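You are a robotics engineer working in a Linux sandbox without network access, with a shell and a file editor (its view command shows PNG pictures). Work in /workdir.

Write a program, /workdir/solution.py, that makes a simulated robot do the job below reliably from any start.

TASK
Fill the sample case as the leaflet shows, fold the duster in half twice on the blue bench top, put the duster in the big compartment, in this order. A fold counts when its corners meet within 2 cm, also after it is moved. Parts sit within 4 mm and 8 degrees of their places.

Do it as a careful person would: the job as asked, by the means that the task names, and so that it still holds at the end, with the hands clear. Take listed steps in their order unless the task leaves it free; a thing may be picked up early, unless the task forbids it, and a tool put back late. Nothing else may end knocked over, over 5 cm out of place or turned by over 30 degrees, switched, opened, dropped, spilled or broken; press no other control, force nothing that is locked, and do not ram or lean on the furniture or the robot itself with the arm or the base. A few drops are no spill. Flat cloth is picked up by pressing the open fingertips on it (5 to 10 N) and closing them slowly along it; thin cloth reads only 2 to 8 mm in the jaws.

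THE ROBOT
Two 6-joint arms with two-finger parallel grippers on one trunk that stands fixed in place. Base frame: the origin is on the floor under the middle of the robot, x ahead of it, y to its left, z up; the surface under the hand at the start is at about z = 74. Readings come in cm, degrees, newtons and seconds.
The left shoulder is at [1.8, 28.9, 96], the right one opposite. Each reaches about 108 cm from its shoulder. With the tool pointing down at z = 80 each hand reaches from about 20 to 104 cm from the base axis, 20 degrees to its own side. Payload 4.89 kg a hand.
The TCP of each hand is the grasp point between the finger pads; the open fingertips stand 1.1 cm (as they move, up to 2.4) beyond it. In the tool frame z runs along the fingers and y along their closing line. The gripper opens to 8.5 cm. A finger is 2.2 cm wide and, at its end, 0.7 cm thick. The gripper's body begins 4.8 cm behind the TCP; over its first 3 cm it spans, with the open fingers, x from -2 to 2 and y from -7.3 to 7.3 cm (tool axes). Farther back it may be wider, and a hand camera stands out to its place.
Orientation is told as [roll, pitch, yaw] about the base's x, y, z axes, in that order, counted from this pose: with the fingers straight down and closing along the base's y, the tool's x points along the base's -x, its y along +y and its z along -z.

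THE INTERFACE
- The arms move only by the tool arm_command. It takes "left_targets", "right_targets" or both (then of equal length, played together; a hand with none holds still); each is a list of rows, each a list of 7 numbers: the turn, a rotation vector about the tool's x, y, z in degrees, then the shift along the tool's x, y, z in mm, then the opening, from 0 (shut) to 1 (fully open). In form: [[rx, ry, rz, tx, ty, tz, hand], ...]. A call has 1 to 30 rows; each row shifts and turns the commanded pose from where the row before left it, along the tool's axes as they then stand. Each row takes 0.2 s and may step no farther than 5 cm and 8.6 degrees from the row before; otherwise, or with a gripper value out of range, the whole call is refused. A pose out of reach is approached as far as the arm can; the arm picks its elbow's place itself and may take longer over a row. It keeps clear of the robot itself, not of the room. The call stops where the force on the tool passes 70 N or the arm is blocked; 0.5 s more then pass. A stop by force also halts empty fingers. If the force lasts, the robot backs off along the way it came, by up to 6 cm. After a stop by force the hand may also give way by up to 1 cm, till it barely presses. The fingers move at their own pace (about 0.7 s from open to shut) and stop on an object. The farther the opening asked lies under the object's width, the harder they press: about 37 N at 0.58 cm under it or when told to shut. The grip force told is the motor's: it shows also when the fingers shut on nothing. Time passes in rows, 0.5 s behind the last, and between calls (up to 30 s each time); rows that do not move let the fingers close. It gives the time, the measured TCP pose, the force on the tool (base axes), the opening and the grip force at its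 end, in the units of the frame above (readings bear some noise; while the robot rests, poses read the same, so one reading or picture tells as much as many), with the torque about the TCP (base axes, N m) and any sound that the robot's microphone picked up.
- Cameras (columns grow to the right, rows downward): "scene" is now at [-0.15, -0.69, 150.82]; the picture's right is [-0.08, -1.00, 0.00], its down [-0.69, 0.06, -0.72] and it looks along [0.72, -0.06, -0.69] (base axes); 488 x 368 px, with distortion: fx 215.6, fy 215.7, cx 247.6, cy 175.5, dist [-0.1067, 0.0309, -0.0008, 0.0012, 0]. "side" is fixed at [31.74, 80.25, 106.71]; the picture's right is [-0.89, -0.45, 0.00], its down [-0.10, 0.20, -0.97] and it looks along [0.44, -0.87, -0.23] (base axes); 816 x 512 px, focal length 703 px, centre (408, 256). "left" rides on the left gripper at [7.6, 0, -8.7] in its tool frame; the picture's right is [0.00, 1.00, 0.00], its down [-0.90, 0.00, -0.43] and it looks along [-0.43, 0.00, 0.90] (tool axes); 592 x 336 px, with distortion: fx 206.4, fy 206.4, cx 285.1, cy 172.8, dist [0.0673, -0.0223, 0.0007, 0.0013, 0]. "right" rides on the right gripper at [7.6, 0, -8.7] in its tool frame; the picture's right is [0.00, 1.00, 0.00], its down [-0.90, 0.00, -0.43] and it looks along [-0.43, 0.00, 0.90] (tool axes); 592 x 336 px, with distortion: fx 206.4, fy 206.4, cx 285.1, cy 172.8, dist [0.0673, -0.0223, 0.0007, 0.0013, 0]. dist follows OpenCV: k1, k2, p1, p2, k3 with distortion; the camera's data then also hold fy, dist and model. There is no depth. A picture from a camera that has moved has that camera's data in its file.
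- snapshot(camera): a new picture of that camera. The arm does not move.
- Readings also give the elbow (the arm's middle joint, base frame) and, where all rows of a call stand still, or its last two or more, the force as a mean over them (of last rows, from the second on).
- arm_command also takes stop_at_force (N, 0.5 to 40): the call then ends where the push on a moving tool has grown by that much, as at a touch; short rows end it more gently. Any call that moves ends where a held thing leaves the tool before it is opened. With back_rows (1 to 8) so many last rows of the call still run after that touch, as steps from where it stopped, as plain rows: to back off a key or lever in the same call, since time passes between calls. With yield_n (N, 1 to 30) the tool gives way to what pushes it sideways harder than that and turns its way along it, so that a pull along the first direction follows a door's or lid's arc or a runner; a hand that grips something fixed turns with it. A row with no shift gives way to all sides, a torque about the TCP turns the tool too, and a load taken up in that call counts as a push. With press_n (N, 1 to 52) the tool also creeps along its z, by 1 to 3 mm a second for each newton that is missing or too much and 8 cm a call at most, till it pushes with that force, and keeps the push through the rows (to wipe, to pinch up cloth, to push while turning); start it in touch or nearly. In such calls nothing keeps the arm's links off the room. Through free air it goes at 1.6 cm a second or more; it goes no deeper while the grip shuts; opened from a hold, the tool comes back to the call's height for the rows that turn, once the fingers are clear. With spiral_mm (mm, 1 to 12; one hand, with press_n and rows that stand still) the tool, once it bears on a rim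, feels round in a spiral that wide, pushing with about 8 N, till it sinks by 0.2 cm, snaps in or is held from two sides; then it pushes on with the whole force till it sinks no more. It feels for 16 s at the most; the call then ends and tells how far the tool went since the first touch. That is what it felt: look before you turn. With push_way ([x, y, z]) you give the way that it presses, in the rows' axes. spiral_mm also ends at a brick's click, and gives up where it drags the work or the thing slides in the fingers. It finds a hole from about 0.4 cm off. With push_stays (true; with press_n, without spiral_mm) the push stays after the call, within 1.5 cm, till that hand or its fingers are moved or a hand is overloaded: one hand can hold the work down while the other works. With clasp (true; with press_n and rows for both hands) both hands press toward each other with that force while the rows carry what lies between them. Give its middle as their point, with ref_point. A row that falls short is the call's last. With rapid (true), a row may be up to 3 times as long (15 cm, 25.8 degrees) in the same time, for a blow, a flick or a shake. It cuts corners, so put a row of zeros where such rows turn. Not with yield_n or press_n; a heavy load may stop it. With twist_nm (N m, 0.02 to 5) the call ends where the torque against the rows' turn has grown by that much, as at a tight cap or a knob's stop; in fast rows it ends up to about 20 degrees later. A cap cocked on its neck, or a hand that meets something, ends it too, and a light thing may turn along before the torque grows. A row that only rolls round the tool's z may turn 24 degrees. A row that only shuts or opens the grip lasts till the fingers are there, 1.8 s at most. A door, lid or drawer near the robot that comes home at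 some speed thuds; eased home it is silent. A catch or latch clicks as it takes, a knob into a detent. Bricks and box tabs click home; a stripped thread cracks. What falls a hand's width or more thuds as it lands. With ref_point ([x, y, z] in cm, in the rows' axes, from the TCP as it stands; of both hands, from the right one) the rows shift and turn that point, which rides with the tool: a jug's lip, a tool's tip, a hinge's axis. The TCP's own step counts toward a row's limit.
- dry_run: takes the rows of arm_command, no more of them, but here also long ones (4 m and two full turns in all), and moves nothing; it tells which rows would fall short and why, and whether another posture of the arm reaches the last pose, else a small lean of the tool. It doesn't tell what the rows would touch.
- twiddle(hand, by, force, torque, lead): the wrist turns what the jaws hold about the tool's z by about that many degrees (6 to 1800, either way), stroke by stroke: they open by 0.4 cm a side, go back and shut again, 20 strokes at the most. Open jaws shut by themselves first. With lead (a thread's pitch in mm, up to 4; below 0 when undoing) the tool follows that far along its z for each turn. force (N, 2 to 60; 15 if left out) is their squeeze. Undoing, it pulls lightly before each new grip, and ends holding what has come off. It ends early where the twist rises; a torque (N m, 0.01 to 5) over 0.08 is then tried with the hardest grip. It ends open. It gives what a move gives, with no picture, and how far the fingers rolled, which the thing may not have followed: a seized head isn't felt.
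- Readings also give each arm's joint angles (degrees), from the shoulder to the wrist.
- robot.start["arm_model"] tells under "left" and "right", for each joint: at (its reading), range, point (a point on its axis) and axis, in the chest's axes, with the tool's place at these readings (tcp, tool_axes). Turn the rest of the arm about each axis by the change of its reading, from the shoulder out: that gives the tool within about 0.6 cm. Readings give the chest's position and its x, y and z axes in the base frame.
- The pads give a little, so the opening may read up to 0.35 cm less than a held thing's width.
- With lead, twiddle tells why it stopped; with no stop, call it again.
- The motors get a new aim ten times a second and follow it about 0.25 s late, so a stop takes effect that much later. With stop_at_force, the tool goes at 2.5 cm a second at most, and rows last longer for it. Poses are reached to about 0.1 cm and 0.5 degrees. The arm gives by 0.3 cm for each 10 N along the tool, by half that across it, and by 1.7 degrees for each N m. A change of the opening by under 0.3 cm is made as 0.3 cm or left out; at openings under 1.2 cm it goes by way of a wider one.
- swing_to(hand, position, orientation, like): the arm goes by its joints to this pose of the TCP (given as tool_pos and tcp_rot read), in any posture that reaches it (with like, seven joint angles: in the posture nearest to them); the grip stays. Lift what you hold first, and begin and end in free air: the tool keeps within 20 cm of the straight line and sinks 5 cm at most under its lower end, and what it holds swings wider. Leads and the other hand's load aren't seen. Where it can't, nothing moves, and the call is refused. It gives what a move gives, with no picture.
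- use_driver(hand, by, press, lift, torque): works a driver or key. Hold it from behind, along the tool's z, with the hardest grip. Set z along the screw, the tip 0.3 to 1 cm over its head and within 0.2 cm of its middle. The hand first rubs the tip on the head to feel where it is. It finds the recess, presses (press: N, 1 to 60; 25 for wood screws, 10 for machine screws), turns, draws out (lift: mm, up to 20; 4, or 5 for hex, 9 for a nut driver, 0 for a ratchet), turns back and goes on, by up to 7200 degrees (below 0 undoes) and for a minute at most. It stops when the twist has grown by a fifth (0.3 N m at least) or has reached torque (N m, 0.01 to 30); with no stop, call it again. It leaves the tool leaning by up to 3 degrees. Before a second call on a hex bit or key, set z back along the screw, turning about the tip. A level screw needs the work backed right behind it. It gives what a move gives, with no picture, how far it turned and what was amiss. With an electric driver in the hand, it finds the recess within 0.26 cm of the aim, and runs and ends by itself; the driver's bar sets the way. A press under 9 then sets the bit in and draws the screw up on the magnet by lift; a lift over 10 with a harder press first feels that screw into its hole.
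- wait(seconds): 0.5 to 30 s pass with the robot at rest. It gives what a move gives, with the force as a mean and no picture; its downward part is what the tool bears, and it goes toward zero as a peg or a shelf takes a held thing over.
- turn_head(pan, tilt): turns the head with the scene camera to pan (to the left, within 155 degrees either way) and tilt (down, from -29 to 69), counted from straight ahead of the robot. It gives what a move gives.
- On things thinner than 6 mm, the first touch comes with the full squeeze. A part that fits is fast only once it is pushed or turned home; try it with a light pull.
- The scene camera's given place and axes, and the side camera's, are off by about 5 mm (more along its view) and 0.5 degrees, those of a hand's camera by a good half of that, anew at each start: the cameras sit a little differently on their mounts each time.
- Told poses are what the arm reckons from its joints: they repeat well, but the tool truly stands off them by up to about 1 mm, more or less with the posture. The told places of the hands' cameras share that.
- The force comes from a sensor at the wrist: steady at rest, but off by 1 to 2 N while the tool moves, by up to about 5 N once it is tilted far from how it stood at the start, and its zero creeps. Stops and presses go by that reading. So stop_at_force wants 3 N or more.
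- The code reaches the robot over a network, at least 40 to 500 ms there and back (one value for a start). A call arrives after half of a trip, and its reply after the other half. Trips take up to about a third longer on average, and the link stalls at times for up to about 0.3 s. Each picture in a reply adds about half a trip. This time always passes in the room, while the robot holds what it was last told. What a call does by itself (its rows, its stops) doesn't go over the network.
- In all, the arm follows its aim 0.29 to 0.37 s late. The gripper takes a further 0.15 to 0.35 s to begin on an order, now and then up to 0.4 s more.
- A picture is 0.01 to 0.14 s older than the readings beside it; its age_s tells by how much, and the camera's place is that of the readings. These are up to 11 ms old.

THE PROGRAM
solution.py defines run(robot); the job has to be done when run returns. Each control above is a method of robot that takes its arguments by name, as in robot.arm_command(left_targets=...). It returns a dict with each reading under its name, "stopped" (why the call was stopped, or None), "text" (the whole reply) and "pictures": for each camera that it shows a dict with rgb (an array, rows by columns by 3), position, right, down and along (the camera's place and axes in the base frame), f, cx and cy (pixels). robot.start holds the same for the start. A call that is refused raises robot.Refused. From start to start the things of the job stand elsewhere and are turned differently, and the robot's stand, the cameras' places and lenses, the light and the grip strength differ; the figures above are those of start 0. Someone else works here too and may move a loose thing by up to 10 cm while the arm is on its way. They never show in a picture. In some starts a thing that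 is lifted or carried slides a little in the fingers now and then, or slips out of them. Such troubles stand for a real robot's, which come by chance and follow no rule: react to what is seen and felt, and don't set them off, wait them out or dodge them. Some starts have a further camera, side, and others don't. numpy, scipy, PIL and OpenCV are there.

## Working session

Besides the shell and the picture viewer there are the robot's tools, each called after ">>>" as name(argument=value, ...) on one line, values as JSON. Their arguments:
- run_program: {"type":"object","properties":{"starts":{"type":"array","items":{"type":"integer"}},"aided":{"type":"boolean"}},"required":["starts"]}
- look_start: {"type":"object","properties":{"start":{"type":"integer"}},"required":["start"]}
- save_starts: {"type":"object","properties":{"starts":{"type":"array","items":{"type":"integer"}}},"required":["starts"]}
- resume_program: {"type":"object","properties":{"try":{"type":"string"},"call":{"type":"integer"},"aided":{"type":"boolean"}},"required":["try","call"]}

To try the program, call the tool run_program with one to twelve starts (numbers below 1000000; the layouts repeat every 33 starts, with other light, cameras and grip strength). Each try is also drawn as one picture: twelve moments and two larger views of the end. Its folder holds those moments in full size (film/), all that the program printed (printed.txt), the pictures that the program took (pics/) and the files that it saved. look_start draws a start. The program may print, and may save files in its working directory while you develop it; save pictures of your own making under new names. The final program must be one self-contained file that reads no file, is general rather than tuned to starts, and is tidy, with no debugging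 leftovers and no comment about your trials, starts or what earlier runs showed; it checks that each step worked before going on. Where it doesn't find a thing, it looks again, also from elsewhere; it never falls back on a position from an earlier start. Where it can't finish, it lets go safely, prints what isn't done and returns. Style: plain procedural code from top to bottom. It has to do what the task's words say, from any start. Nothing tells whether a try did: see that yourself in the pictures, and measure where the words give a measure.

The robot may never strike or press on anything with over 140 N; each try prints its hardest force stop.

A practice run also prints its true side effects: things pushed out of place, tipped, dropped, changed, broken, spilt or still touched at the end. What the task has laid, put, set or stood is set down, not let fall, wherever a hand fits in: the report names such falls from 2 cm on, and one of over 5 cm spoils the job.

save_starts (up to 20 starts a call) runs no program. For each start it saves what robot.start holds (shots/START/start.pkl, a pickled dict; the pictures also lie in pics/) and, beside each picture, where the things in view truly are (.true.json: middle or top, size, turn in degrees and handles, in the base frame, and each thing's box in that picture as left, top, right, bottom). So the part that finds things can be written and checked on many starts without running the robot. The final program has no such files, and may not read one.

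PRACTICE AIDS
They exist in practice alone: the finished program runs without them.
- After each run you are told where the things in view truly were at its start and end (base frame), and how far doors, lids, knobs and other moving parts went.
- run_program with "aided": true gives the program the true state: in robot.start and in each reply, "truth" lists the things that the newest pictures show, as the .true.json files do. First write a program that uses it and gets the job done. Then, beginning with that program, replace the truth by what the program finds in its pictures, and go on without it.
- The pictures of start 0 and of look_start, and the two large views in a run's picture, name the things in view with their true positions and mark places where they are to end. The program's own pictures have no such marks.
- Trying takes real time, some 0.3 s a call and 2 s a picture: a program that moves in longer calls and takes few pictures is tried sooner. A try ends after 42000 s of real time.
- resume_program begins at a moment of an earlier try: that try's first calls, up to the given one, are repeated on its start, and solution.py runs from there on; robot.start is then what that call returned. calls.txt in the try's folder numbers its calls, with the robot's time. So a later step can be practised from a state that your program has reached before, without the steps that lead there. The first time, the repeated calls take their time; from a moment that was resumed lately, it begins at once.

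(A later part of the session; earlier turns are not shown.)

View /workdir/tmp/a.png

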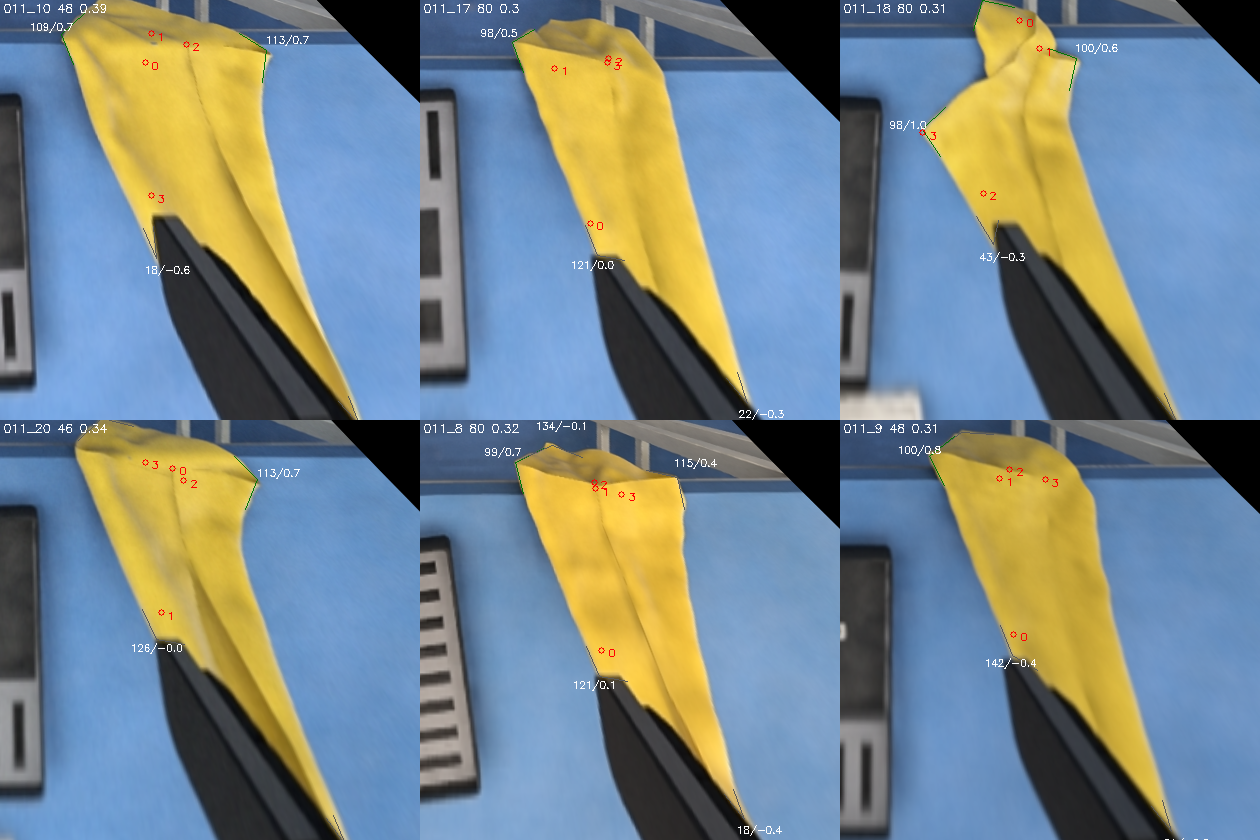

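```bash
cd /workdir && cat dev/m2.py; sed -n 150,309p dev/cloth_v1.py
```

```text
def run(robot):
    init(robot)
    LIMIT[:] = 500, 4800
    state['cloth side'] = {hand: 1 for hand in HANDS}
    s = int(os.getcwd().split('start')[-1])
    k = [2, 4, 6, 7, 8, 9, 10, 16, 17, 18, 20, 25].index(s)
    try:
        find_case()
        for hand in HANDS:
            calibrate(hand)
        outline = cloth_outline0 = None
        choose_zone()
        log('zone', state['outer'], state['margin'], state['front'], [t['top'] for t in truth('blue bench top')])
        state['front'] = 56 if state['front'] < 59 else 61
        outer = state['outer']
        fresh = True
        for attempt in range(9):
            put_down()
            park(state['inner'])
            outline = look_down(outer, zone(22 if fresh else 18, 17))
            corners = near_edge(outline)
            tail = tail_of(outline, 180)
            log('== attempt', attempt, 'area', cv2.contourArea(np.float32(outline)), tail and (tail['tip'], round(tail['angle']), tail['runs']), bool(corners))
            if corners:
                ok = first_fold(corners); log('== first_fold', ok)
                if ok: break
            elif not fresh and tail and 55 < tail['angle'] < 110 and max(tail['runs']) > 9:
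                log('== spread', spread(outline, tail))
            else:
                log('== draw_out', draw_out(outline))
            fresh = False
        else:
            return
        release(HANDS)
        park(state['inner'])
        outline = look_down(outer, zone(12, 19), 34)
        log('== box', *boxed(outline))
        log('== second_fold', second_fold(outline, [(3.6, 0, 0), (3.6, 1, 0), (4.6, 1, 0)][k % 3]), k % 3)
        put_down()
        outline = look_down(outer, zone(12, 12), 28)
        log('== box', *boxed(outline))
        variant = ['corner', 'inner', 'centre', 'near'][k % 4]
        log('== stow', stow(outline, variant), variant)
        hand = hand_for(state['case'][1] + 8)
        park(OTHER[hand])
        look_down(hand, placed(state['case'], PLACE['duster']), 30)
    except OutOfTime:
        log('out of time')
        beside = within(state['case'], corner['tip'])
        if (abs(beside) > CASE + 2.5).any() and pinch_pose(hand, corner['tip'], corner['inward']) is not None:
            park(OTHER[hand])
            if not (pinch(hand, corner['tip'], corner['inward']) and lift([hand])):
                return False
            grips = {hand: np.array([0.0, 0.0, 90 * np.sign(where(hand)[3])])}
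            out = 18 if hand == state['outer'] else 11
            back = farthest(grips, out, 34)
            above = np.array([state['front'] + 8, fingertips(hand)[1], 0.0])
            return (bring(grips, (above, 43), (zone(2, out), 43), step=4.5)
                    and bring(grips, (zone(back, out), 44 - back), (zone(back, out), 2.5)))
    return False


def spread(outline, tail):
    """Gets hold of two neighbouring corners, starting from a free one, and lays the duster out by them."""
    inner, outer, side = state['inner'], state['outer'], SIDE[state['outer']]
    way = 1 if tail['runs'][0] > tail['runs'][1] else -1
    before, edge, after = (outline[(tail['index'] + way * int(8.5 / STRIDE) + k) % len(outline)] for k in (-6, 0, 6))
    if not (pinch(outer, edge, bearing(across(after - before))) and lift([outer])):
        return False
    grips = {outer: np.zeros(3)}
    log('   natural', wrap(facing(outer, -90 * side)))
    if not (bring(grips, (zone(7, 14), 30), (zone(7, 4), 39), step=4.5) and bring(grips, (zone(8, 40), 2.5))):
        return False

    outline = look_down(inner, zone(7, 10), 32)
    tail = None if outline is None else tail_of(outline, -90 * side)
    if tail is None or not (pinch(inner, tail['tip'], tail['inward']) and lift(HANDS)):
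        return False
    half = np.linalg.norm(fingertips(outer)[:2] - fingertips(inner)[:2]) / 2
    grips = {inner: np.array([0, -side * half, 0]), outer: np.array([0, side * half, 0])}
    back = farthest(grips, 5 + half, 28)
    if not (bring(grips, (zone(back - 25, 5 + half), 29), step=4.5) and bring(grips, (zone(back, 5 + half), 3.5))):
        return False

    release([outer])
    outline = look_down(outer, zone(12, 22), 36)
    tail = None if outline is None else tail_of(outline, 180)
    if tail is None or not (pinch(outer, tail['tip'], tail['inward'], near=70 * side) and lift(HANDS)):
        return False
    grips = {inner: np.array([0, -side * 12, wrap(facing(inner, 135 * side))]),
             outer: np.array([0, side * 12, wrap(facing(outer, -135 * side))])}
    back = farthest(grips, 19, 32)
    return (bring(grips, (zone(2, 19), 30), step=4.5)
            and bring(grips, (zone(back, 19), 33 - back), (zone(back, 19), 1.0)))


# ---------------------------------------------------------------- folding the duster

def nearest_corner(outline, xy, radius):
    corners = [] if outline is None else [c for c in cloth_corners(outline) if np.linalg.norm(c['tip'] - xy) < radius]
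    return max(corners, key=lambda corner: squareness(corner) - np.linalg.norm(corner['tip'] - xy) / 5, default=None)


def edge_frame(left, right):
    """The frame in the middle of the edge between two tips, its x pointing away from the robot."""
    return np.array([*((left + right) / 2), bearing(left - right) - 90])


def near_edge(outline):
    """The corners, by hand, of a free edge that faces the robot, or None."""
    for left, right in clean_edges(outline):
        corners = {'left': left, 'right': right}
        if abs(wrap(edge_frame(left['tip'], right['tip'])[2])) < 60 and all(
                pinch_pose(hand, corner['tip'], corner['inward']) is not None for hand, corner in corners.items()):
            return corners
    return None


def page_turn(spine, reach, places):
    """Steps for a held edge that turns about a fold line, for these distances from that line."""
    return [(np.array([*placed(spine, (x, 0)), spine[2]]), 0.8 + (reach - abs(x) + np.sqrt(reach ** 2 - x ** 2)) / 2) for x in places]


def first_fold(corners):
    """Hangs the duster by its near edge, lays half of it down and brings that edge over onto the other."""
    tips = {}
    for hand in (state['outer'], state['inner']):
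        corner = nearest_corner(look_down(hand, corners[hand]['tip'], 26), corners[hand]['tip'], 2.0)
        if corner is None or not pinch(hand, corner['tip'], corner['inward']):
            return False
        tips[hand] = corner['tip']
    grips = {hand: grip_in(edge_frame(tips['left'], tips['right']), hand) for hand in HANDS}
    inset = np.mean([grip[0] for grip in grips.values()])
    grips = {hand: grip - (inset, 0, 0) for hand, grip in grips.items()}
    reach = DUSTER / 2 - inset
    log('   grips', inset, *grips.values())
    for _ in range(2):
        if not (lift(HANDS) and bring(grips, (zone(2, 19), 30), step=4.5)
                and bring(grips, (zone(21, 19), reach - 1), *page_turn(zone(20, 19), reach, (-3, -6.5)), step=2.5)):
            return False
        below = {hand: nearest_corner(cloth_outline(look(hand)), placed(zone(5, 19), (0, SIDE[hand] * DUSTER / 2)), 6) for hand in HANDS}
        rep('below')
        log('   below', *[c and (np.round(c['tip'], 1), round(c['angle']), round(squareness(c), 2)) for c in below.values()])
        if all(corner is not None and abs(corner['angle'] - 90) < 22 for corner in below.values()) and abs(
                np.linalg.norm(below['left']['tip'] - below['right']['tip']) - DUSTER) < 2.0:
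            edge = edge_frame(below['left']['tip'], below['right']['tip'])
            spine = np.array([*placed(edge, (DUSTER / 2, 0)), edge[2]])
            steps = page_turn(spine, reach, (2.5 - reach, 0.5 - reach, -reach))
            return bring(grips, *steps[:2], (steps[2][0], 0.6), step=1.5)
    return False


def second_fold(outline, variant):
    """Takes the half duster by the middle of its outer end and turns that end over onto the inner one."""
    hand, side = state['outer'], SIDE[state['outer']]
    middle, sides, _ = boxed(outline)
    middle[2] = 90 * side + wrap(middle[2] - 90 * side, 180)
    bite, sweep, roll = variant
    if not pinch(hand, placed(middle, (sides[0] / 2, 0)), middle[2] + 180, bite):
        return False
    reach = sides[0] / 2 - bite
    grips = {hand: np.array([0, 0, where(hand)[3] - middle[2]])}
    if not bring(grips, *page_turn(middle, reach, (reach - 1, reach - 4, 3, -2, -5.5)), step=2.0):
        return False
    expected = placed(middle, (-sides[0] / 2, side * sides[1] / 2))
    corner = nearest_corner(cloth_outline(look(hand)), expected, 4)
    rep('below')
    log('   below', expected, corner and corner['tip'])
    if corner is not None:
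        middle[:2] += corner['tip'] - expected
    steps = page_turn(middle, reach, (2.5 - reach, 0.5 - reach, -reach))
    if not bring(grips, *steps[:2], (steps[2][0], 1.0), step=1.5):
        return False
    state['cloth side'][hand] *= -1
    gather([hand], 0.0, bite)
    rep('opened', hand)
    if sweep:
        go(hand, shifted(where(hand), *(heading(middle[2]) * -bite), 0.3), step=1.0)
    go(hand, shifted(where(hand), dz=6))
    return True


def stow(outline, variant):
    """Takes the folded duster to the big compartment and lays it in."""
    side = SIDE[state['outer']]
    middle, sides, _ = boxed(outline)
    turns = 90 * np.arange(4)
    sides = sides[::1 if abs(wrap(middle[2], 180)) < 45 else -1]
    middle[2] = wrap(middle[2], 90)
    point, inward, bite = {'corner': ((-0.5, -0.5 * side), 45 * side, 4.2), 'inner': ((0, -0.5 * side), 90 * side, 4.2),
                           'near': ((-0.5, 0), 0, 4.2), 'outer': ((0, 0.5 * side), -90 * side, 4.2),
                           'centre': ((0, -0.2 * side), 90 * side, 6.0)}[variant]
    edge = placed(middle, sides * point)
    goal = placed(state['case'], PLACE['duster'])
    hand = min(HANDS, key=lambda hand: max(np.linalg.norm(xy - shoulder(hand)[:2]) for xy in (edge, goal)))
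    park(OTHER[hand])
    if not pinch(hand, edge, middle[2] + inward, bite):
        return False
    grip = grip_in(middle, hand)
    turn = min(wrap(state['case'][2], 90) + turns - 180, key=lambda turn: abs(wrap(turn - middle[2])))
    goal = np.array([*goal, turn])
    length = 0 if variant == 'centre' else (21.2 if variant == 'corner' else 15) - bite
    start = np.array([*(goal[:2] + heading(turn + inward) * (length + 1.5)), turn])
    height = max(length, 9) + 3.5
    if not (bring({hand: grip}, (middle, 4), (middle, height), (start, height)) and bring({hand: grip}, (start, height - 2), (goal, 1.7), step=2.0)):
        return False
    release([hand], bite)
    return True
```

```bash
cd /workdir && sed -n 4,200p runs/010_start16/log.txt | cut -c1-360 | sed 's/real [0-9]* //' | head -60
```

```text
zone left -6.07 58.0 [[94.0, -10.0, 74.0]]
look #20 t 44.9 l [77.4, 10.9, 110.6, 0.0, 0.2, 0.0] F [0.0, 0.2, -0.2] gap 3.6  ([[72.5, 21.6, 76.4], [78.9, 19.2, 74.1], [88.8, 15.8, 74.1], [75.2, 18.8, 77.0]], 0.2, 79.5)
== attempt 0 area 168.75 (array([73.09362502, 21.70763721]), 126, (14.200000000000001, 4.4)) False
   pinch [75.94, 25.16] -83.46 [76.14, 23.37, 76.3, 6.54, 0.0, 0.0]
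pinched #23 t 51.5 l [76.3, 21.7, 77.0, 6.5, 0.4, 0.2] F [0.9, 1.8, 6.9] gap 0.63  ([[72.5, 21.2, 74.9], [78.9, 18.5, 74.1], [89.6, 16.3, 74.1], [74.7, 18.1, 75.3]], 0.22, 79.2)
brought #25 t 56.9 l [58.1, 11.8, 119.4, 90.0, -0.2, 0.1] F [0.7, 0.9, -0.4] gap 0.24  ([[56.8, 7.9, 115.7], [49.9, 13.9, 95.4], [52.1, 16.3, 99.2], [56.9, 8.4, 113.8]], 0.1, 118.6)
brought #26 t 61.5 l [90.1, 12.0, 79.0, 89.9, 0.0, 0.0] F [1.1, -0.5, 0.4] gap 0.24  ([[88.9, 8.1, 76.5], [73.8, 15.0, 74.1], [78.4, 18.7, 74.1], [89.6, 9.2, 75.7]], 0.25, 79.2)
== draw_out True
released #28 t 65.6 l [88.3, 12.0, 85.5, 89.9, 0.1, -0.0] F [0.6, 0.2, 0.1] gap 3.6  ([[86.1, 8.0, 77.7], [71.6, 15.3, 74.1], [76.6, 19.7, 74.1], [87.6, 9.6, 75.9]], 0.26, 79.0)
look #30 t 68.5 l [73.4, 10.9, 110.6, 0.1, 0.1, -0.1] F [0.7, 0.1, -0.2] gap 3.6  ([[86.1, 8.0, 77.7], [71.6, 15.3, 74.1], [76.6, 19.7, 74.1], [87.6, 9.6, 75.9]], 0.26, 79.0)
== attempt 1 area 219.77 (array([69.95449974, 13.73583793]), 73, (9.200000000000001, 5.800000000000001)) False
   pinch [76.55, 8.02] 71.43 [77.12, 9.73, 76.3, -18.57, 0.0, 0.0]
pinched #33 t 75.2 l [77.8, 11.3, 76.9, -18.5, 0.5, -0.4] F [0.3, -2.2, 7.4] gap 0.63  ([[86.1, 8.3, 78.0], [70.8, 14.3, 74.1], [76.9, 20.6, 74.1], [87.1, 9.7, 75.9]], 0.24, 79.1)
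   natural -180.0
brought #35 t 79.8 l [62.8, -2.1, 115.3, 0.0, 0.1, 0.2] F [0.2, 0.2, -1.0] gap 0.21  ([[61.4, -7.0, 90.0], [57.5, -0.9, 106.4], [67.1, -3.1, 94.2], [67.0, 1.2, 84.0]], 0.14, 114.0)
brought #36 t 84.2 l [64.0, 33.9, 78.8, -0.1, 0.1, -0.1] F [0.8, -0.7, -0.1] gap 0.21  ([[58.4, 22.7, 74.1], [57.1, 30.2, 73.7], [66.3, 16.7, 74.3], [70.7, 14.4, 74.1]], 0.3, 77.8)
look #38 t 87.7 r [64.8, 4.0, 96.8, -0.2, -0.1, -0.2] F [-0.1, -0.2, 0.0] gap 3.63  ([[58.4, 22.7, 74.1], [57.1, 30.2, 73.7], [66.3, 16.7, 74.3], [70.7, 14.4, 74.1]], 0.3, 77.8)
   pinch [72.76, 10.78] 124.77 [71.74, 12.26, 76.3, 34.77, 0.0, 0.0]
pinched #41 t 93.9 r [70.9, 13.6, 76.7, 34.6, 0.2, 0.4] F [1.0, -2.0, 7.1] gap 0.69  ([[58.5, 22.7, 74.1], [57.1, 30.2, 73.6], [66.1, 16.1, 74.1], [71.0, 14.7, 74.0]], 0.29, 77.6)
brought #43 t 98.1 r [59.0, -1.1, 105.5, -0.2, 0.0, 0.0] F [0.1, -0.1, -0.9] gap 0.27 l [59.1, 20.3, 105.4, -0.1, 0.1, -0.0] F [1.2, -0.1, -0.4] gap 0.21  ([[58.8, 13.5, 81.0], [53.8, 22.1, 96.6], [56.6, 10.7, 88.0], [59.7, -2.6, 101.0]], 0.21, 104.7)
brought #44 t 101.2 r [84.0, -1.0, 79.8, -0.1, -0.1, 0.0] F [-0.2, 0.2, -0.1] gap 0.27 l [83.8, 20.3, 79.7, -0.1, -0.2, 0.0] F [0.6, 0.3, -0.2] gap 0.21  ([[64.2, 11.7, 74.5], [76.1, 22.5, 74.3], [70.8, 11.2, 75.9], [84.6, -2.8, 75.7]], 0.46, 79.1)
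released #46 t 105.3 l [83.8, 18.5, 86.2, 0.2, -0.2, -0.0] F [-0.1, -0.1, -0.7] gap 3.6  ([[65.0, 12.4, 74.5], [77.9, 22.7, 74.5], [72.0, 12.0, 75.8], [84.6, -2.9, 75.7]], 0.47, 79.2)
look #48 t 107.1 l [69.2, 16.0, 100.8, 0.2, -0.1, -0.0] F [0.8, 0.0, -0.4] gap 3.6  ([[65.0, 12.4, 74.5], [77.9, 22.7, 74.5], [72.0, 12.0, 75.8], [84.6, -2.9, 75.7]], 0.47, 79.2)
   pinch [65.08, 12.55] -4.19 [66.88, 12.42, 76.3, 85.81, 0.0, 0.0]
pinched #51 t 114.7 l [68.5, 12.2, 76.5, 85.6, 0.4, -0.2] F [-1.7, 0.4, 6.4] gap 0.0  ([[68.5, 12.2, 74.0], [76.8, 22.6, 74.5], [71.6, 11.9, 76.1], [84.5, -2.9, 75.7]], 0.44, 79.1)
== spread False
released #55 t 124.8 r [84.0, -2.8, 86.4, -0.1, 0.0, 0.0] F [-0.3, -0.3, -0.4] gap 3.6  ([[65.5, 12.2, 74.3], [76.8, 22.6, 74.4], [71.7, 11.9, 76.2], [85.0, -2.5, 75.1]], 0.46, 79.1)
look #58 t 131.6 l [73.4, 10.8, 110.4, 0.2, -0.2, 0.1] F [1.1, 0.0, -0.2] gap 3.6  ([[65.5, 12.2, 74.3], [76.8, 22.6, 74.4], [71.7, 11.9, 76.2], [85.0, -2.5, 75.1]], 0.46, 79.1)
== attempt 2 area 417.59 (array([65.64301132, 12.38827136]), 94, (13.0, 6.2)) False
   pinch [70.89, 5.55] 42.97 [72.21, 6.77, 76.3, -47.03, 0.0, 0.0]
pinched #61 t 138.3 l [73.5, 7.9, 76.6, -46.8, 0.0, 0.1] F [0.0, -1.6, 6.9] gap 0.33  ([[65.6, 11.0, 74.7], [76.8, 22.6, 74.4], [71.9, 11.6, 76.3], [84.9, -2.8, 75.0]], 0.44, 79.1)
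   natural -180.0
brought #63 t 142.2 l [63.0, -1.9, 115.5, -0.1, 0.0, 0.0] F [1.0, 0.2, -0.2] gap 0.27  ([[58.0, -6.3, 110.7], [57.0, -0.9, 85.9], [66.9, -5.4, 80.6], [69.9, -1.1, 97.4]], 0.12, 114.3)
brought #64 t 146.6 l [64.0, 33.8, 78.8, -0.2, -0.0, -0.2] F [0.3, 0.3, 0.0] gap 0.27  ([[58.6, 32.4, 74.2], [57.3, 14.1, 69.3], [64.3, 6.0, 74.1], [72.0, 19.4, 74.1]], 0.35, 78.0)
look #66 t 150.8 r [65.1, 3.9, 96.7, -0.1, 0.3, -0.0] F [0.0, -0.4, -0.4] gap 3.6  ([[58.6, 32.5, 74.2], [57.1, 14.2, 69.3], [64.3, 6.0, 74.1], [72.0, 19.5, 74.1]], 0.35, 78.0)
   pinch [65.47, 4.97] 97.15 [65.25, 6.76, 76.3, 7.15, 0.0, 0.0]
pinched #69 t 157.9 r [65.1, 8.6, 76.5, 6.7, 0.0, -0.1] F [0.2, -1.9, 6.4] gap 0.15  ([[58.6, 32.5, 74.2], [57.0, 14.3, 69.2], [64.2, 8.5, 74.0], [72.0, 19.5, 74.1]], 0.33, 77.7)
brought #71 t 161.2 r [59.1, -1.2, 105.4, 0.4, -0.2, 0.4] F [-0.3, -0.1, -0.2] gap 0.12 l [59.0, 24.2, 105.4, -0.1, 0.1, -0.1] F [0.8, 0.4, -0.6] gap 0.27  ([[51.2, 24.4, 101.3], [56.4, 13.1, 78.2], [56.1, -2.3, 102.3], [64.2, 13.4, 91.5]], 0.25, 104.2)
brought #72 t 164.4 r [84.1, -1.2, 80.0, -0.1, 0.0, 0.1] F [-0.1, 0.1, 0.0] gap 0.12 l [84.1, 24.3, 79.9, 0.3, -0.1, -0.1] F [0.3, 0.2, -0.1] gap 0.27  ([[78.6, 21.1, 74.3], [61.2, 12.9, 74.1], [80.6, -1.6, 77.7], [87.2, 12.8, 74.1]], 0.58, 78.7)
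released #74 t 168.5 l [84.0, 22.5, 86.4, 0.4, 0.1, -0.1] F [0.5, 0.0, 0.0] gap 3.6  ([[78.2, 21.3, 74.5], [61.2, 12.9, 74.1], [80.6, -1.6, 77.7], [87.3, 12.8, 74.1]], 0.59, 77.7)
look #76 t 170.2 l [69.2, 15.9, 100.8, -0.1, -0.0, -0.1] F [0.4, 0.2, -0.5] gap 3.6  ([[78.2, 21.3, 74.5], [61.2, 12.9, 74.1], [80.6, -1.6, 77.7], [87.3, 12.8, 74.1]], 0.59, 77.7)
   pinch [61.18, 13.02] 2.26 [62.98, 13.09, 76.3, 92.26, -0.0, 0.0]
pinched #79 t 177.9 l [64.8, 13.1, 76.5, 92.4, 0.1, -0.4] F [-1.4, -0.5, 6.6] gap 0.21  ([[78.0, 21.3, 74.5], [64.7, 13.1, 74.1], [80.6, -1.6, 77.7], [87.3, 12.8, 74.1]], 0.57, 77.7)
brought #81 t 183.2 r [58.0, 1.1, 106.4, 45.0, 0.2, -0.2] F [0.0, -0.2, -0.4] gap 0.09 l [58.0, 24.9, 106.4, -45.0, 0.2, 0.4] F [0.7, 0.3, -0.7] gap 0.21  ([[65.5, 26.2, 78.7], [58.2, 24.8, 104.0], [56.6, -0.3, 105.3], [55.9, 0.3, 78.8]], 0.16, 105.3)
   stopped: stopped in row 15 (right hand): the held thing left the tool
brought #82 t 187.0 r [87.7, 0.7, 77.4, 44.8, 4.3, 2.2] F [-0.1, -0.2, 0.1] gap 0.0 l [87.9, 24.8, 77.4, -44.9, -0.1, -0.1] F [0.8, -0.1, -0.4] gap 0.21 stopped in row 15 (r ([[65.2, 27.6, 74.9], [88.1, 24.6, 74.9], [84.1, 0.6, 74.8], [64.5, -0.2, 75.2]], 0.76, 77.1)
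== spread False
released #86 t 197.4 l [89.1, 26.1, 83.8, -44.9, -0.1, -0.1] F [0.8, -0.1, -0.7] gap 3.63  ([[65.1, 27.6, 75.0], [88.9, 25.2, 74.1], [83.6, 0.6, 74.5], [64.5, -0.2, 75.2]], 0.76, 77.2)
look #88 t 200.0 l [73.5, 10.9, 110.6, 0.1, 0.2, 0.2] F [1.2, 0.8, -0.6] gap 3.63  ([[65.1, 27.6, 75.0], [88.9, 25.2, 74.1], [83.6, 0.6, 74.5], [64.5, -0.2, 75.2]], 0.76, 77.2)
== attempt 3 area 659.08 (array([63.99098078, -0.46379316]), 105, (10.200000000000001, 10.4)) True
look #90 t 202.2 l [68.5, 28.0, 90.9, 0.0, -0.1, -0.2] F [0.5, 0.6, 0.0] gap 3.63  ([[65.1, 27.6, 75.0], [88.9, 25.2, 74.1], [83.6, 0.6, 74.5], [64.5, -0.2, 75.2]], 0.76, 77.2)
   pinch [65.44, 27.85] -55.97 [66.45, 26.36, 76.3, 34.03, 0.0, 0.0]
pinched #93 t 208.5 l [67.5, 25.0, 76.5, 34.1, 0.3, 0.1] F [-0.9, 1.5, 8.6] gap 0.21  ([[67.3, 25.0, 74.5], [89.1, 25.1, 74.2], [83.6, 0.6, 74.5], [64.5, -0.1, 75.2]], 0.75, 77.2)
look #95 t 212.8 r [67.3, -0.6, 90.9, -0.2, -0.1, 0.1] F [-0.5, -0.4, 0.1] gap 3.6  ([[67.3, 24.9, 74.5], [89.1, 25.1, 74.2], [83.6, 0.6, 74.5], [64.5, -0.1, 75.2]], 0.75, 77.2)
   pinch [63.96, -0.43] 47.5 [65.17, 0.9, 76.3, -42.5, 0.0, 0.0]
pinched #98 t 220.9 r [66.4, 2.3, 76.5, -42.6, 0.3, 0.4] F [-1.2, -1.8, 6.6] gap 0.33  ([[67.3, 24.9, 74.5], [89.0, 25.1, 74.2], [83.5, 0.5, 74.5], [66.6, 2.1, 75.6]], 0.73, 77.1)
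   grips 2.29 [-0.02, 11.4, 37.1] [0.02, -11.32, -39.6]
brought #100 t 224.3 l [58.0, 24.4, 106.4, 36.9, -0.2, -0.1] F [0.8, -0.1, -0.3] gap 0.21 r [58.0, 1.7, 106.5, -39.6, 0.0, -0.3] F [0.1, 0.0, -0.5] gap 0.33  ([[57.8, 24.2, 104.5], [59.6, 25.1, 79.1], [58.2, -3.6, 80.2], [58.2, 1.6, 105.5]], 0.21, 105.5)
brought #101 t 228.1 l [69.5, 24.4, 85.8, 37.3, 0.3, 0.3] F [0.5, 0.5, -0.1] gap 0.21 r [69.6, 1.6, 85.7, -39.6, -0.1, 0.2] F [0.3, -0.4, -0.3] gap 0.33  ([[69.3, 24.4, 83.8], [63.5, 25.2, 74.1], [64.9, -3.6, 74.9], [69.7, 1.5, 84.8]], 0.46, 84.9)
below #103 t 228.1  ([[69.3, 24.3, 83.8], [63.5, 25.2, 74.1], [64.9, -3.6, 74.9], [69.7, 1.5, 84.8]], 0.46, 84.9)
```

```bash
cd /workdir && cat dev/see.py
```

```text
def placed(frame, points):
    """Points given in a frame (x, y, yaw), in the base frame."""
    points = np.asarray(points, float)
    return frame[:2] + points[..., :1] * heading(frame[2]) + points[..., 1:2] * heading(frame[2] + 90)


def within(frame, points):
    """Points of the base frame, in a frame (x, y, yaw)."""
    return (np.asarray(points, float) - frame[:2]) @ np.stack([heading(frame[2]), heading(frame[2] + 90)], 1)


def raised(points, z):
    points = np.asarray(points, float)
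    return np.concatenate([points, np.full_like(points[..., :1], z)], -1)


def rectangle(half):
    return np.array([[1, 1], [-1, 1], [-1, -1], [1, -1]]) * half


def sample(image, pixels):
    pixels = np.asarray(pixels, np.float32)
    return cv2.remap(image, pixels[..., 0], pixels[..., 1], cv2.INTER_LINEAR, borderValue=0)


def corrected(picture, error):
    """The picture with its camera shifted along and turned about the camera's own axes."""
    frame = np.stack([picture[k] for k in ('right', 'down', 'along')], 1)
    turned = frame @ Rotation.from_rotvec(error[3:], degrees=True).as_matrix()
    return {**picture, 'position': picture['position'] + frame @ error[:3],
            'right': turned[:, 0], 'down': turned[:, 1], 'along': turned[:, 2]}


def balanced(picture, gain):
    """The picture with its colours balanced on the bench top; where that is out of view, by the given gain."""
    colours = plan_view(picture, picture['rgb'], (62, picture['position'][1] - 30), (40, 60), 0.5, BENCH)
    colours = colours.reshape(-1, 3).astype(np.float32)
    blue = colours[(colours[:, 2] > 1.3 * colours[:, 0]) & (colours[:, 2] > 1.15 * colours[:, 1]) & (colours[:, 2] > 80)]
    if len(blue) > 600:
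        gain = np.float32(COLOUR['bench'] / np.median(blue, 0))
    colours = picture['rgb'] * gain
    shares = colours / np.maximum(colours.sum(-1, keepdims=True), 1)
    off = {}
    for name, colour in COLOUR.items():
        tones = np.float32([colour, np.minimum(colour, 255 * gain)])
        off[name] = np.minimum(*(np.hypot(shares[..., 0] - tone[0], shares[..., 1] - tone[1])
                                 for tone in tones / tones.sum(1, keepdims=True)))
    return {**picture, 'gain': gain, 'colours': colours, 'light': colours.mean(-1), 'off': off}


def past_fingers(picture, opening):
    """Marks the pixels of a hand camera's picture that the fingers leave free."""
    rows, columns = np.indices(picture['rgb'].shape[:2])
    below = rows - picture['cy'] - 18
    shown = (below < 0) | (abs(columns - picture['cx']) > 28 + 9 * opening + 1.7 * below)
    shown[:5], shown[-5:], shown[:, :5], shown[:, -5:] = 0, 0, 0, 0
    return np.uint8(shown)


def look(hand):
    picture = corrected(call('snapshot', camera=hand)['pictures'][hand], state['error'][hand])
    picture = balanced(picture, state['gain'][hand])
    state['gain'][hand] = picture['gain']
    return {**picture, 'shown': past_fingers(picture, gap(hand))}


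def likeness(picture, name):
    """How much each pixel has the colour of this thing, from 0 to 1."""
    off = dict(picture['off'])
    own = off.pop(name if name in off else 'white')
    dim, bright = {'white': (140, 205), 'remote': (140, 205), 'battery pack': (65, 115), 'foam': (65, 115),
                   'shaded white': (60, 220), 'shaded label': (30, 90)}.get(name, (30, 50))
    return (np.clip(0.5 + (np.min(list(off.values()), 0) - own) / 0.04, 0, 1)
            * np.clip((picture['light'] - dim) / (bright - dim), 0, 1))


def find_edges(picture, like, ends, reach):
    """Looks across short lines (their ends in pixels, the thing on their right) for the thing's edge.

    Returns the pixels of the edge, and for which of the lines it was found.
    """
    middle, along = ends.mean(1), ends[:, 1] - ends[:, 0]
    outward = along[:, ::-1] * [1, -1] / np.maximum(np.linalg.norm(along, axis=1, keepdims=True), 1e-9)
    steps = np.arange(-reach - 2.5, reach + 2.6, 0.5)
    lines = middle[:, None] + steps[:, None] * outward[:, None]
    colours, inside = sample(picture['colours'], lines), sample(like, lines)
    slope = np.linalg.norm(colours[:, 7:-3] - colours[:, 3:-7], axis=-1)
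    drop = inside[:, 1:-9] - inside[:, 9:-1]
    peak = (slope * np.clip(drop, 0, 0.4))[:, 1:-1].argmax(1) + 1
    k = np.arange(len(ends))
    before, top, after = (slope[k, peak + d] for d in (-1, 0, 1))
    offset = steps[peak + 5] + 0.25 * np.clip((after - before) / np.maximum(2 * top - before - after, 1e-6), -2, 2)
    in_view = ((lines > 1) & (lines < np.array(like.shape[::-1]) - 2)).all((1, 2))
    return middle + offset[:, None] * outward, in_view & (drop[k, peak] > 0.2) & (top > 15)


def edge_misses(ends, pixels):
    along = ends[:, 1] - ends[:, 0]
    rel = pixels - ends.mean(1)
    return (rel[:, 0] * along[:, 1] - rel[:, 1] * along[:, 0]) / np.maximum(np.linalg.norm(along, axis=1), 1e-9)


def robust_fit(misses, x, scale):
    """Least squares that heeds wide misses little. The last misses, one for each unknown, are kept in full."""
    for _ in range(6):
        now = misses(x)
        slopes = np.stack([(misses(x + step) - now) / 1e-3 for step in np.eye(len(x)) * 1e-3], 1)
        weights = 1 / np.sqrt(1 + (now / scale) ** 2)
        weights[-len(x):] = 1
        x = x - np.linalg.lstsq(slopes * weights[:, None], now * weights, rcond=None)[0]
    return x


def cut_up(a, b, count):
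    points = np.linspace(a, b, count + 1)
    return np.stack([points[:-1], points[1:]], 1)


# ---------------------------------------------------------------- the case

def pocket(name):
    half = COMPARTMENT if name == 'duster' else (np.array(SIZE[name][:2]) + PLAY) / 2
    return PLACE[name] + rectangle(half)


def foam_edges(empty):
    """The foam's edges round the big compartment and the empty pockets, as short lines in the case's frame."""
    lines = []
    for name in ('duster', *empty):
        corners = pocket(name)
        for k in (3, 0) if name == 'duster' else range(4):
            a, b = corners[k], corners[(k + 1) % 4]
            lines.append(cut_up(a + 0.25 * unit(b - a), b - 0.25 * unit(b - a), max(4, int(np.linalg.norm(b - a) * 1.2))))
    return np.concatenate(lines)


def fit_case(pictures, case, empty, doubt=0.15):
    """Fits the case, and within the given doubt the camera's error, to the foam's edges.

    Returns the case, the error and the share of the edges in view that lie where they should.
    """
    lines = foam_edges(empty)
    likes = [likeness(picture, 'foam') for picture in pictures]

    def drawn(x):
        return [project(corrected(picture, x[3:]), raised(placed(case + x[:3], lines), FOAM)) for picture in pictures]

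    def misses(x):
        return np.concatenate([edge_misses(ends[good], pixels[good]) for ends, (pixels, good) in zip(drawn(x), found)]
                              + [x[:3] / (0.4, 0.4, 0.8), x[3:] / doubt])

    x = np.zeros(9)
    for reach in (7, 3, 2):
        shown = [sample(picture['shown'], ends).all(1) for picture, ends in zip(pictures, drawn(x))]
        found = [find_edges(*given, reach) for given in zip(pictures, likes, drawn(x))]
        found = [(pixels, good & visible) for (pixels, good), visible in zip(found, shown)]
        x = robust_fit(misses, x, reach / 4)
    return case + x[:3], x[3:], (abs(misses(x)[:-9]) < 0.8).sum() / max(sum(map(np.sum, shown)), 25)


def spot_case(picture):
    """The case's rough place, from the pattern of its foam, and how well that pattern fits."""
    cell, origin, half = 0.4, np.array([45.0, picture['position'][1] - 55]), 54
    grey = plan_view(picture, likeness(picture, 'foam') - np.float32(picture['colours'].max(-1) < 90), origin, (80, 110), cell, FOAM)
    best = (-1.0, None)
    for yaw in range(0, 360, 3):
        pattern = np.zeros((2 * half + 1,) * 2, np.float32)
        for corners, value in [(rectangle(CASE), -1), (rectangle(CASE - 0.7), 1)] + [(pocket(name), -1) for name in PLACE]:
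            polygon = placed(np.array([0, 0, yaw]), corners)[:, ::-1] / cell + half
            cv2.fillConvexPoly(pattern, np.int32(polygon * 16), value, shift=4)
        _, score, _, at = cv2.minMaxLoc(cv2.filter2D(grey, -1, pattern / abs(pattern).sum(), borderType=cv2.BORDER_CONSTANT))
        if score > best[0]:
            best = score, np.array([*(origin + cell * np.array(at[::-1])), yaw])
    return best[::-1]


# ---------------------------------------------------------------- the parts
# A part's pose is the middle of its underside, the bearing of its length, and the rise of its front end in degrees.

def part_axes(part):
    return Rotation.from_euler('yz', [-part[4], part[3]], degrees=True).as_matrix()


def in_hand(part):
    return part[2] > HOVER - 0.8


def shape(name, part):
    """The corners of what stands out of a part, in its own axes.

    That is a stick's body, the battery's label, and the remote's top face (in the hand, its body).
    """
    width, length, height = SIZE[name]
    if name == 'battery pack':
        return raised(rectangle(LABEL), height)
    if name == 'remote':
        return np.concatenate([raised(rectangle((length / 2, width / 2)), z) for z in ((height, 0) if in_hand(part) else (height,))])
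    hidden = FOAM - FLOOR if abs(part[2] - FLOOR) < 0.2 and np.linalg.norm(within(state['case'], part[:2]) - PLACE[name]) < 1 else 0
    section = [(0, height - DOME) + heading(angle) * (width / 2, DOME) for angle in range(0, 181, 30)]
    section += [(-width / 2, hidden), (width / 2, hidden)]
    return np.array([(end * length / 2, *corner) for end in (1, -1) for corner in section])


def nudged(part, x):
    return part + [*(part_axes(part) @ x[:3]), *x[3:]]


def outline(picture, name, part):
    """The part's outline in a picture, as short lines in the part's own axes."""
    corners = shape(name, part)
    pixels = project(picture, part[:3] + corners @ part_axes(part).T)
    hull = cv2.convexHull(np.float32(pixels), returnPoints=False).ravel()
    return np.concatenate([cut_up(corners[a], corners[b], int(np.clip(np.linalg.norm(pixels[a] - pixels[b]) / 3, 1, 8)))
                           for a, b in zip(hull, np.roll(hull, -1))])


def fit_part(picture, name, part, doubt, first=5):
    """Fits a part's pose to its outline; doubt is along, across and up, then in bearing and rise.

    Returns the pose and the share of the outline that lies where it should.
    """
    shade = {'white': 'shaded white'}
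    if in_hand(part):
        shade.update({'battery pack': 'shaded label', 'remote': 'shaded white'})
    like = likeness(picture, shade.get(name, name))

    def drawn(x):
        moved = nudged(part, x[:5])
        return project(picture, moved[:3] + lines @ part_axes(moved).T)

    def misses(x):
        return np.concatenate([edge_misses(drawn(x)[good], pixels[good]) - x[5], x / (*doubt, 0.3)])

    fits = []
    for along in (0.0, -0.6, 0.6):
        x = np.array([along, 0, 0, 0, 0, 0])
        for reach in (first, 3, 2):
            lines = outline(picture, name, nudged(part, x[:5]))
            pixels, good = find_edges(picture, like, drawn(x), reach)
            x = robust_fit(misses, x, reach / 3)
        fits.append((nudged(part, x[:5]), (abs(misses(x)[:-6]) < 1.0).sum() / len(lines)))
    return max(fits, key=lambda fit: fit[1] - abs(fit[0][4] - part[4]) / 100)


def distance_from(picture, name, part):
    """For each pixel, how many pixels it lies outside the part's outline."""
    outside = np.ones(picture['light'].shape, np.uint8)
    pixels = project(picture, part[:3] + shape(name, part) @ part_axes(part).T)
    cv2.fillConvexPoly(outside, cv2.convexHull(np.int32(pixels * 16)), 0, shift=4)
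    return cv2.distanceTransform(outside, cv2.DIST_L2, 3)


def filled(picture, name, part):
    """The share of the part's outline that has the part's colour."""
    return cv2.mean(np.uint8(likeness(picture, name) > 0.5), np.uint8(distance_from(picture, name, part) == 0))[0]


def level_at(xy, name):
    """The height of what a part at this place lies on."""
    uv = within(state['case'], xy)
    if (abs(uv) > CASE).any():
        return BENCH
    sunk = (abs(uv - PLACE['duster']) < COMPARTMENT).all() or np.linalg.norm(uv - PLACE[name]) < 0.5
    return FLOOR if sunk else FOAM


def spot_part(picture, name):
    """The part's pose if this picture shows it on the bench or on the case, else None."""
    mask = cv2.morphologyEx(np.uint8(likeness(picture, name) > 0.5), cv2.MORPH_CLOSE, np.ones((3, 3)))
    bench = likeness(picture, 'bench')
    width, length = 2 * LABEL[::-1] if name == 'battery pack' else SIZE[name][:2]
    height = SIZE[name][2] * (1.0 if name == 'battery pack' else 0.6)
    best = (0.0, None)
    for contour in cv2.findContours(mask, cv2.RETR_LIST, cv2.CHAIN_APPROX_NONE)[0]:
        if not 16 < len(contour) < 500:
            continue
        level = level_at(unproject(picture, contour, BENCH + height).mean(0), name)
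        middle, sides, angle = cv2.minAreaRect(np.float32(unproject(picture, contour, level + height)))
        if not (0.45 * width < min(sides) < width + 1.6 and 0.7 * length < max(sides) < length + 2.0):
            continue
        frame = np.array([*middle, angle + 90 * (sides[1] > sides[0])])
        ring = placed(frame, [heading(a) * (np.array(SIZE[name][1::-1]) / 2 + 2.0) for a in range(0, 360, 15)])
        on_bench = sample(bench, project(picture, raised(ring, BENCH))[None])[0] > 0.5
        on_case = (abs(within(state['case'], ring)) < CASE + 0.5).all(1)
        lettering = (abs(within(state['case'], middle) - PLACE['duster']) < (5.0, 1.0)).all() and name not in STICKS[:-1]
        if (on_bench | on_case).mean() < 0.5 or lettering or not 50 < middle[0] < 120:
            continue
        part, share = fit_part(picture, name, np.array([*middle, level, frame[2], 0.0]), (1, 1, 0.05, 10, 0.5))
        if DEBUG: print(name, part, share, filled(picture, name, part))
        if share > max(best[0], 0.4) and filled(picture, name, part) > 0.4:
            best = share, part
    return best[1]


def seat(name):
    """The part's pose in its pocket."""
    return np.array([*placed(state['case'], PLACE[name]), FLOOR, state['case'][2] + 90, 0.0])


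def overflow(picture, name):
    """The cm2 of the part's colour that show outside of where the part would be seen if it sat in its pocket."""
    pixel = (seat(name)[:3] - picture['position']) @ picture['along'] / picture['f']
    away = distance_from(picture, name, seat(name)) * pixel
    rim = (away > 0.12 + pixel) & (away < 1.0)
    for other in STICKS:
        if other != name:
            rim &= distance_from(picture, other, seat(other)) > 3
    return (likeness(picture, name)[rim] > 0.6).sum() * pixel ** 2


def lies_flat(picture, name):
    """Whether a picture from the side shows the part fully down in its pocket."""
    goal = seat(name)
    if name in STICKS:
        log('   check', filled(picture, name, goal), overflow(picture, name))
        return filled(picture, name, goal) > 0.45 and overflow(picture, name) < 0.12
    part, share = fit_part(picture, name, goal, (1, 1, 0.01, 5, 0.1))
    log('   check', share, within(goal[[0, 1, 3]], part[:2]), part[3] - goal[3])
    return share > 0.7 and (abs(within(goal[[0, 1, 3]], part[:2])) < (0.45, 0.3)).all() and abs(part[3] - goal[3]) < 3
```

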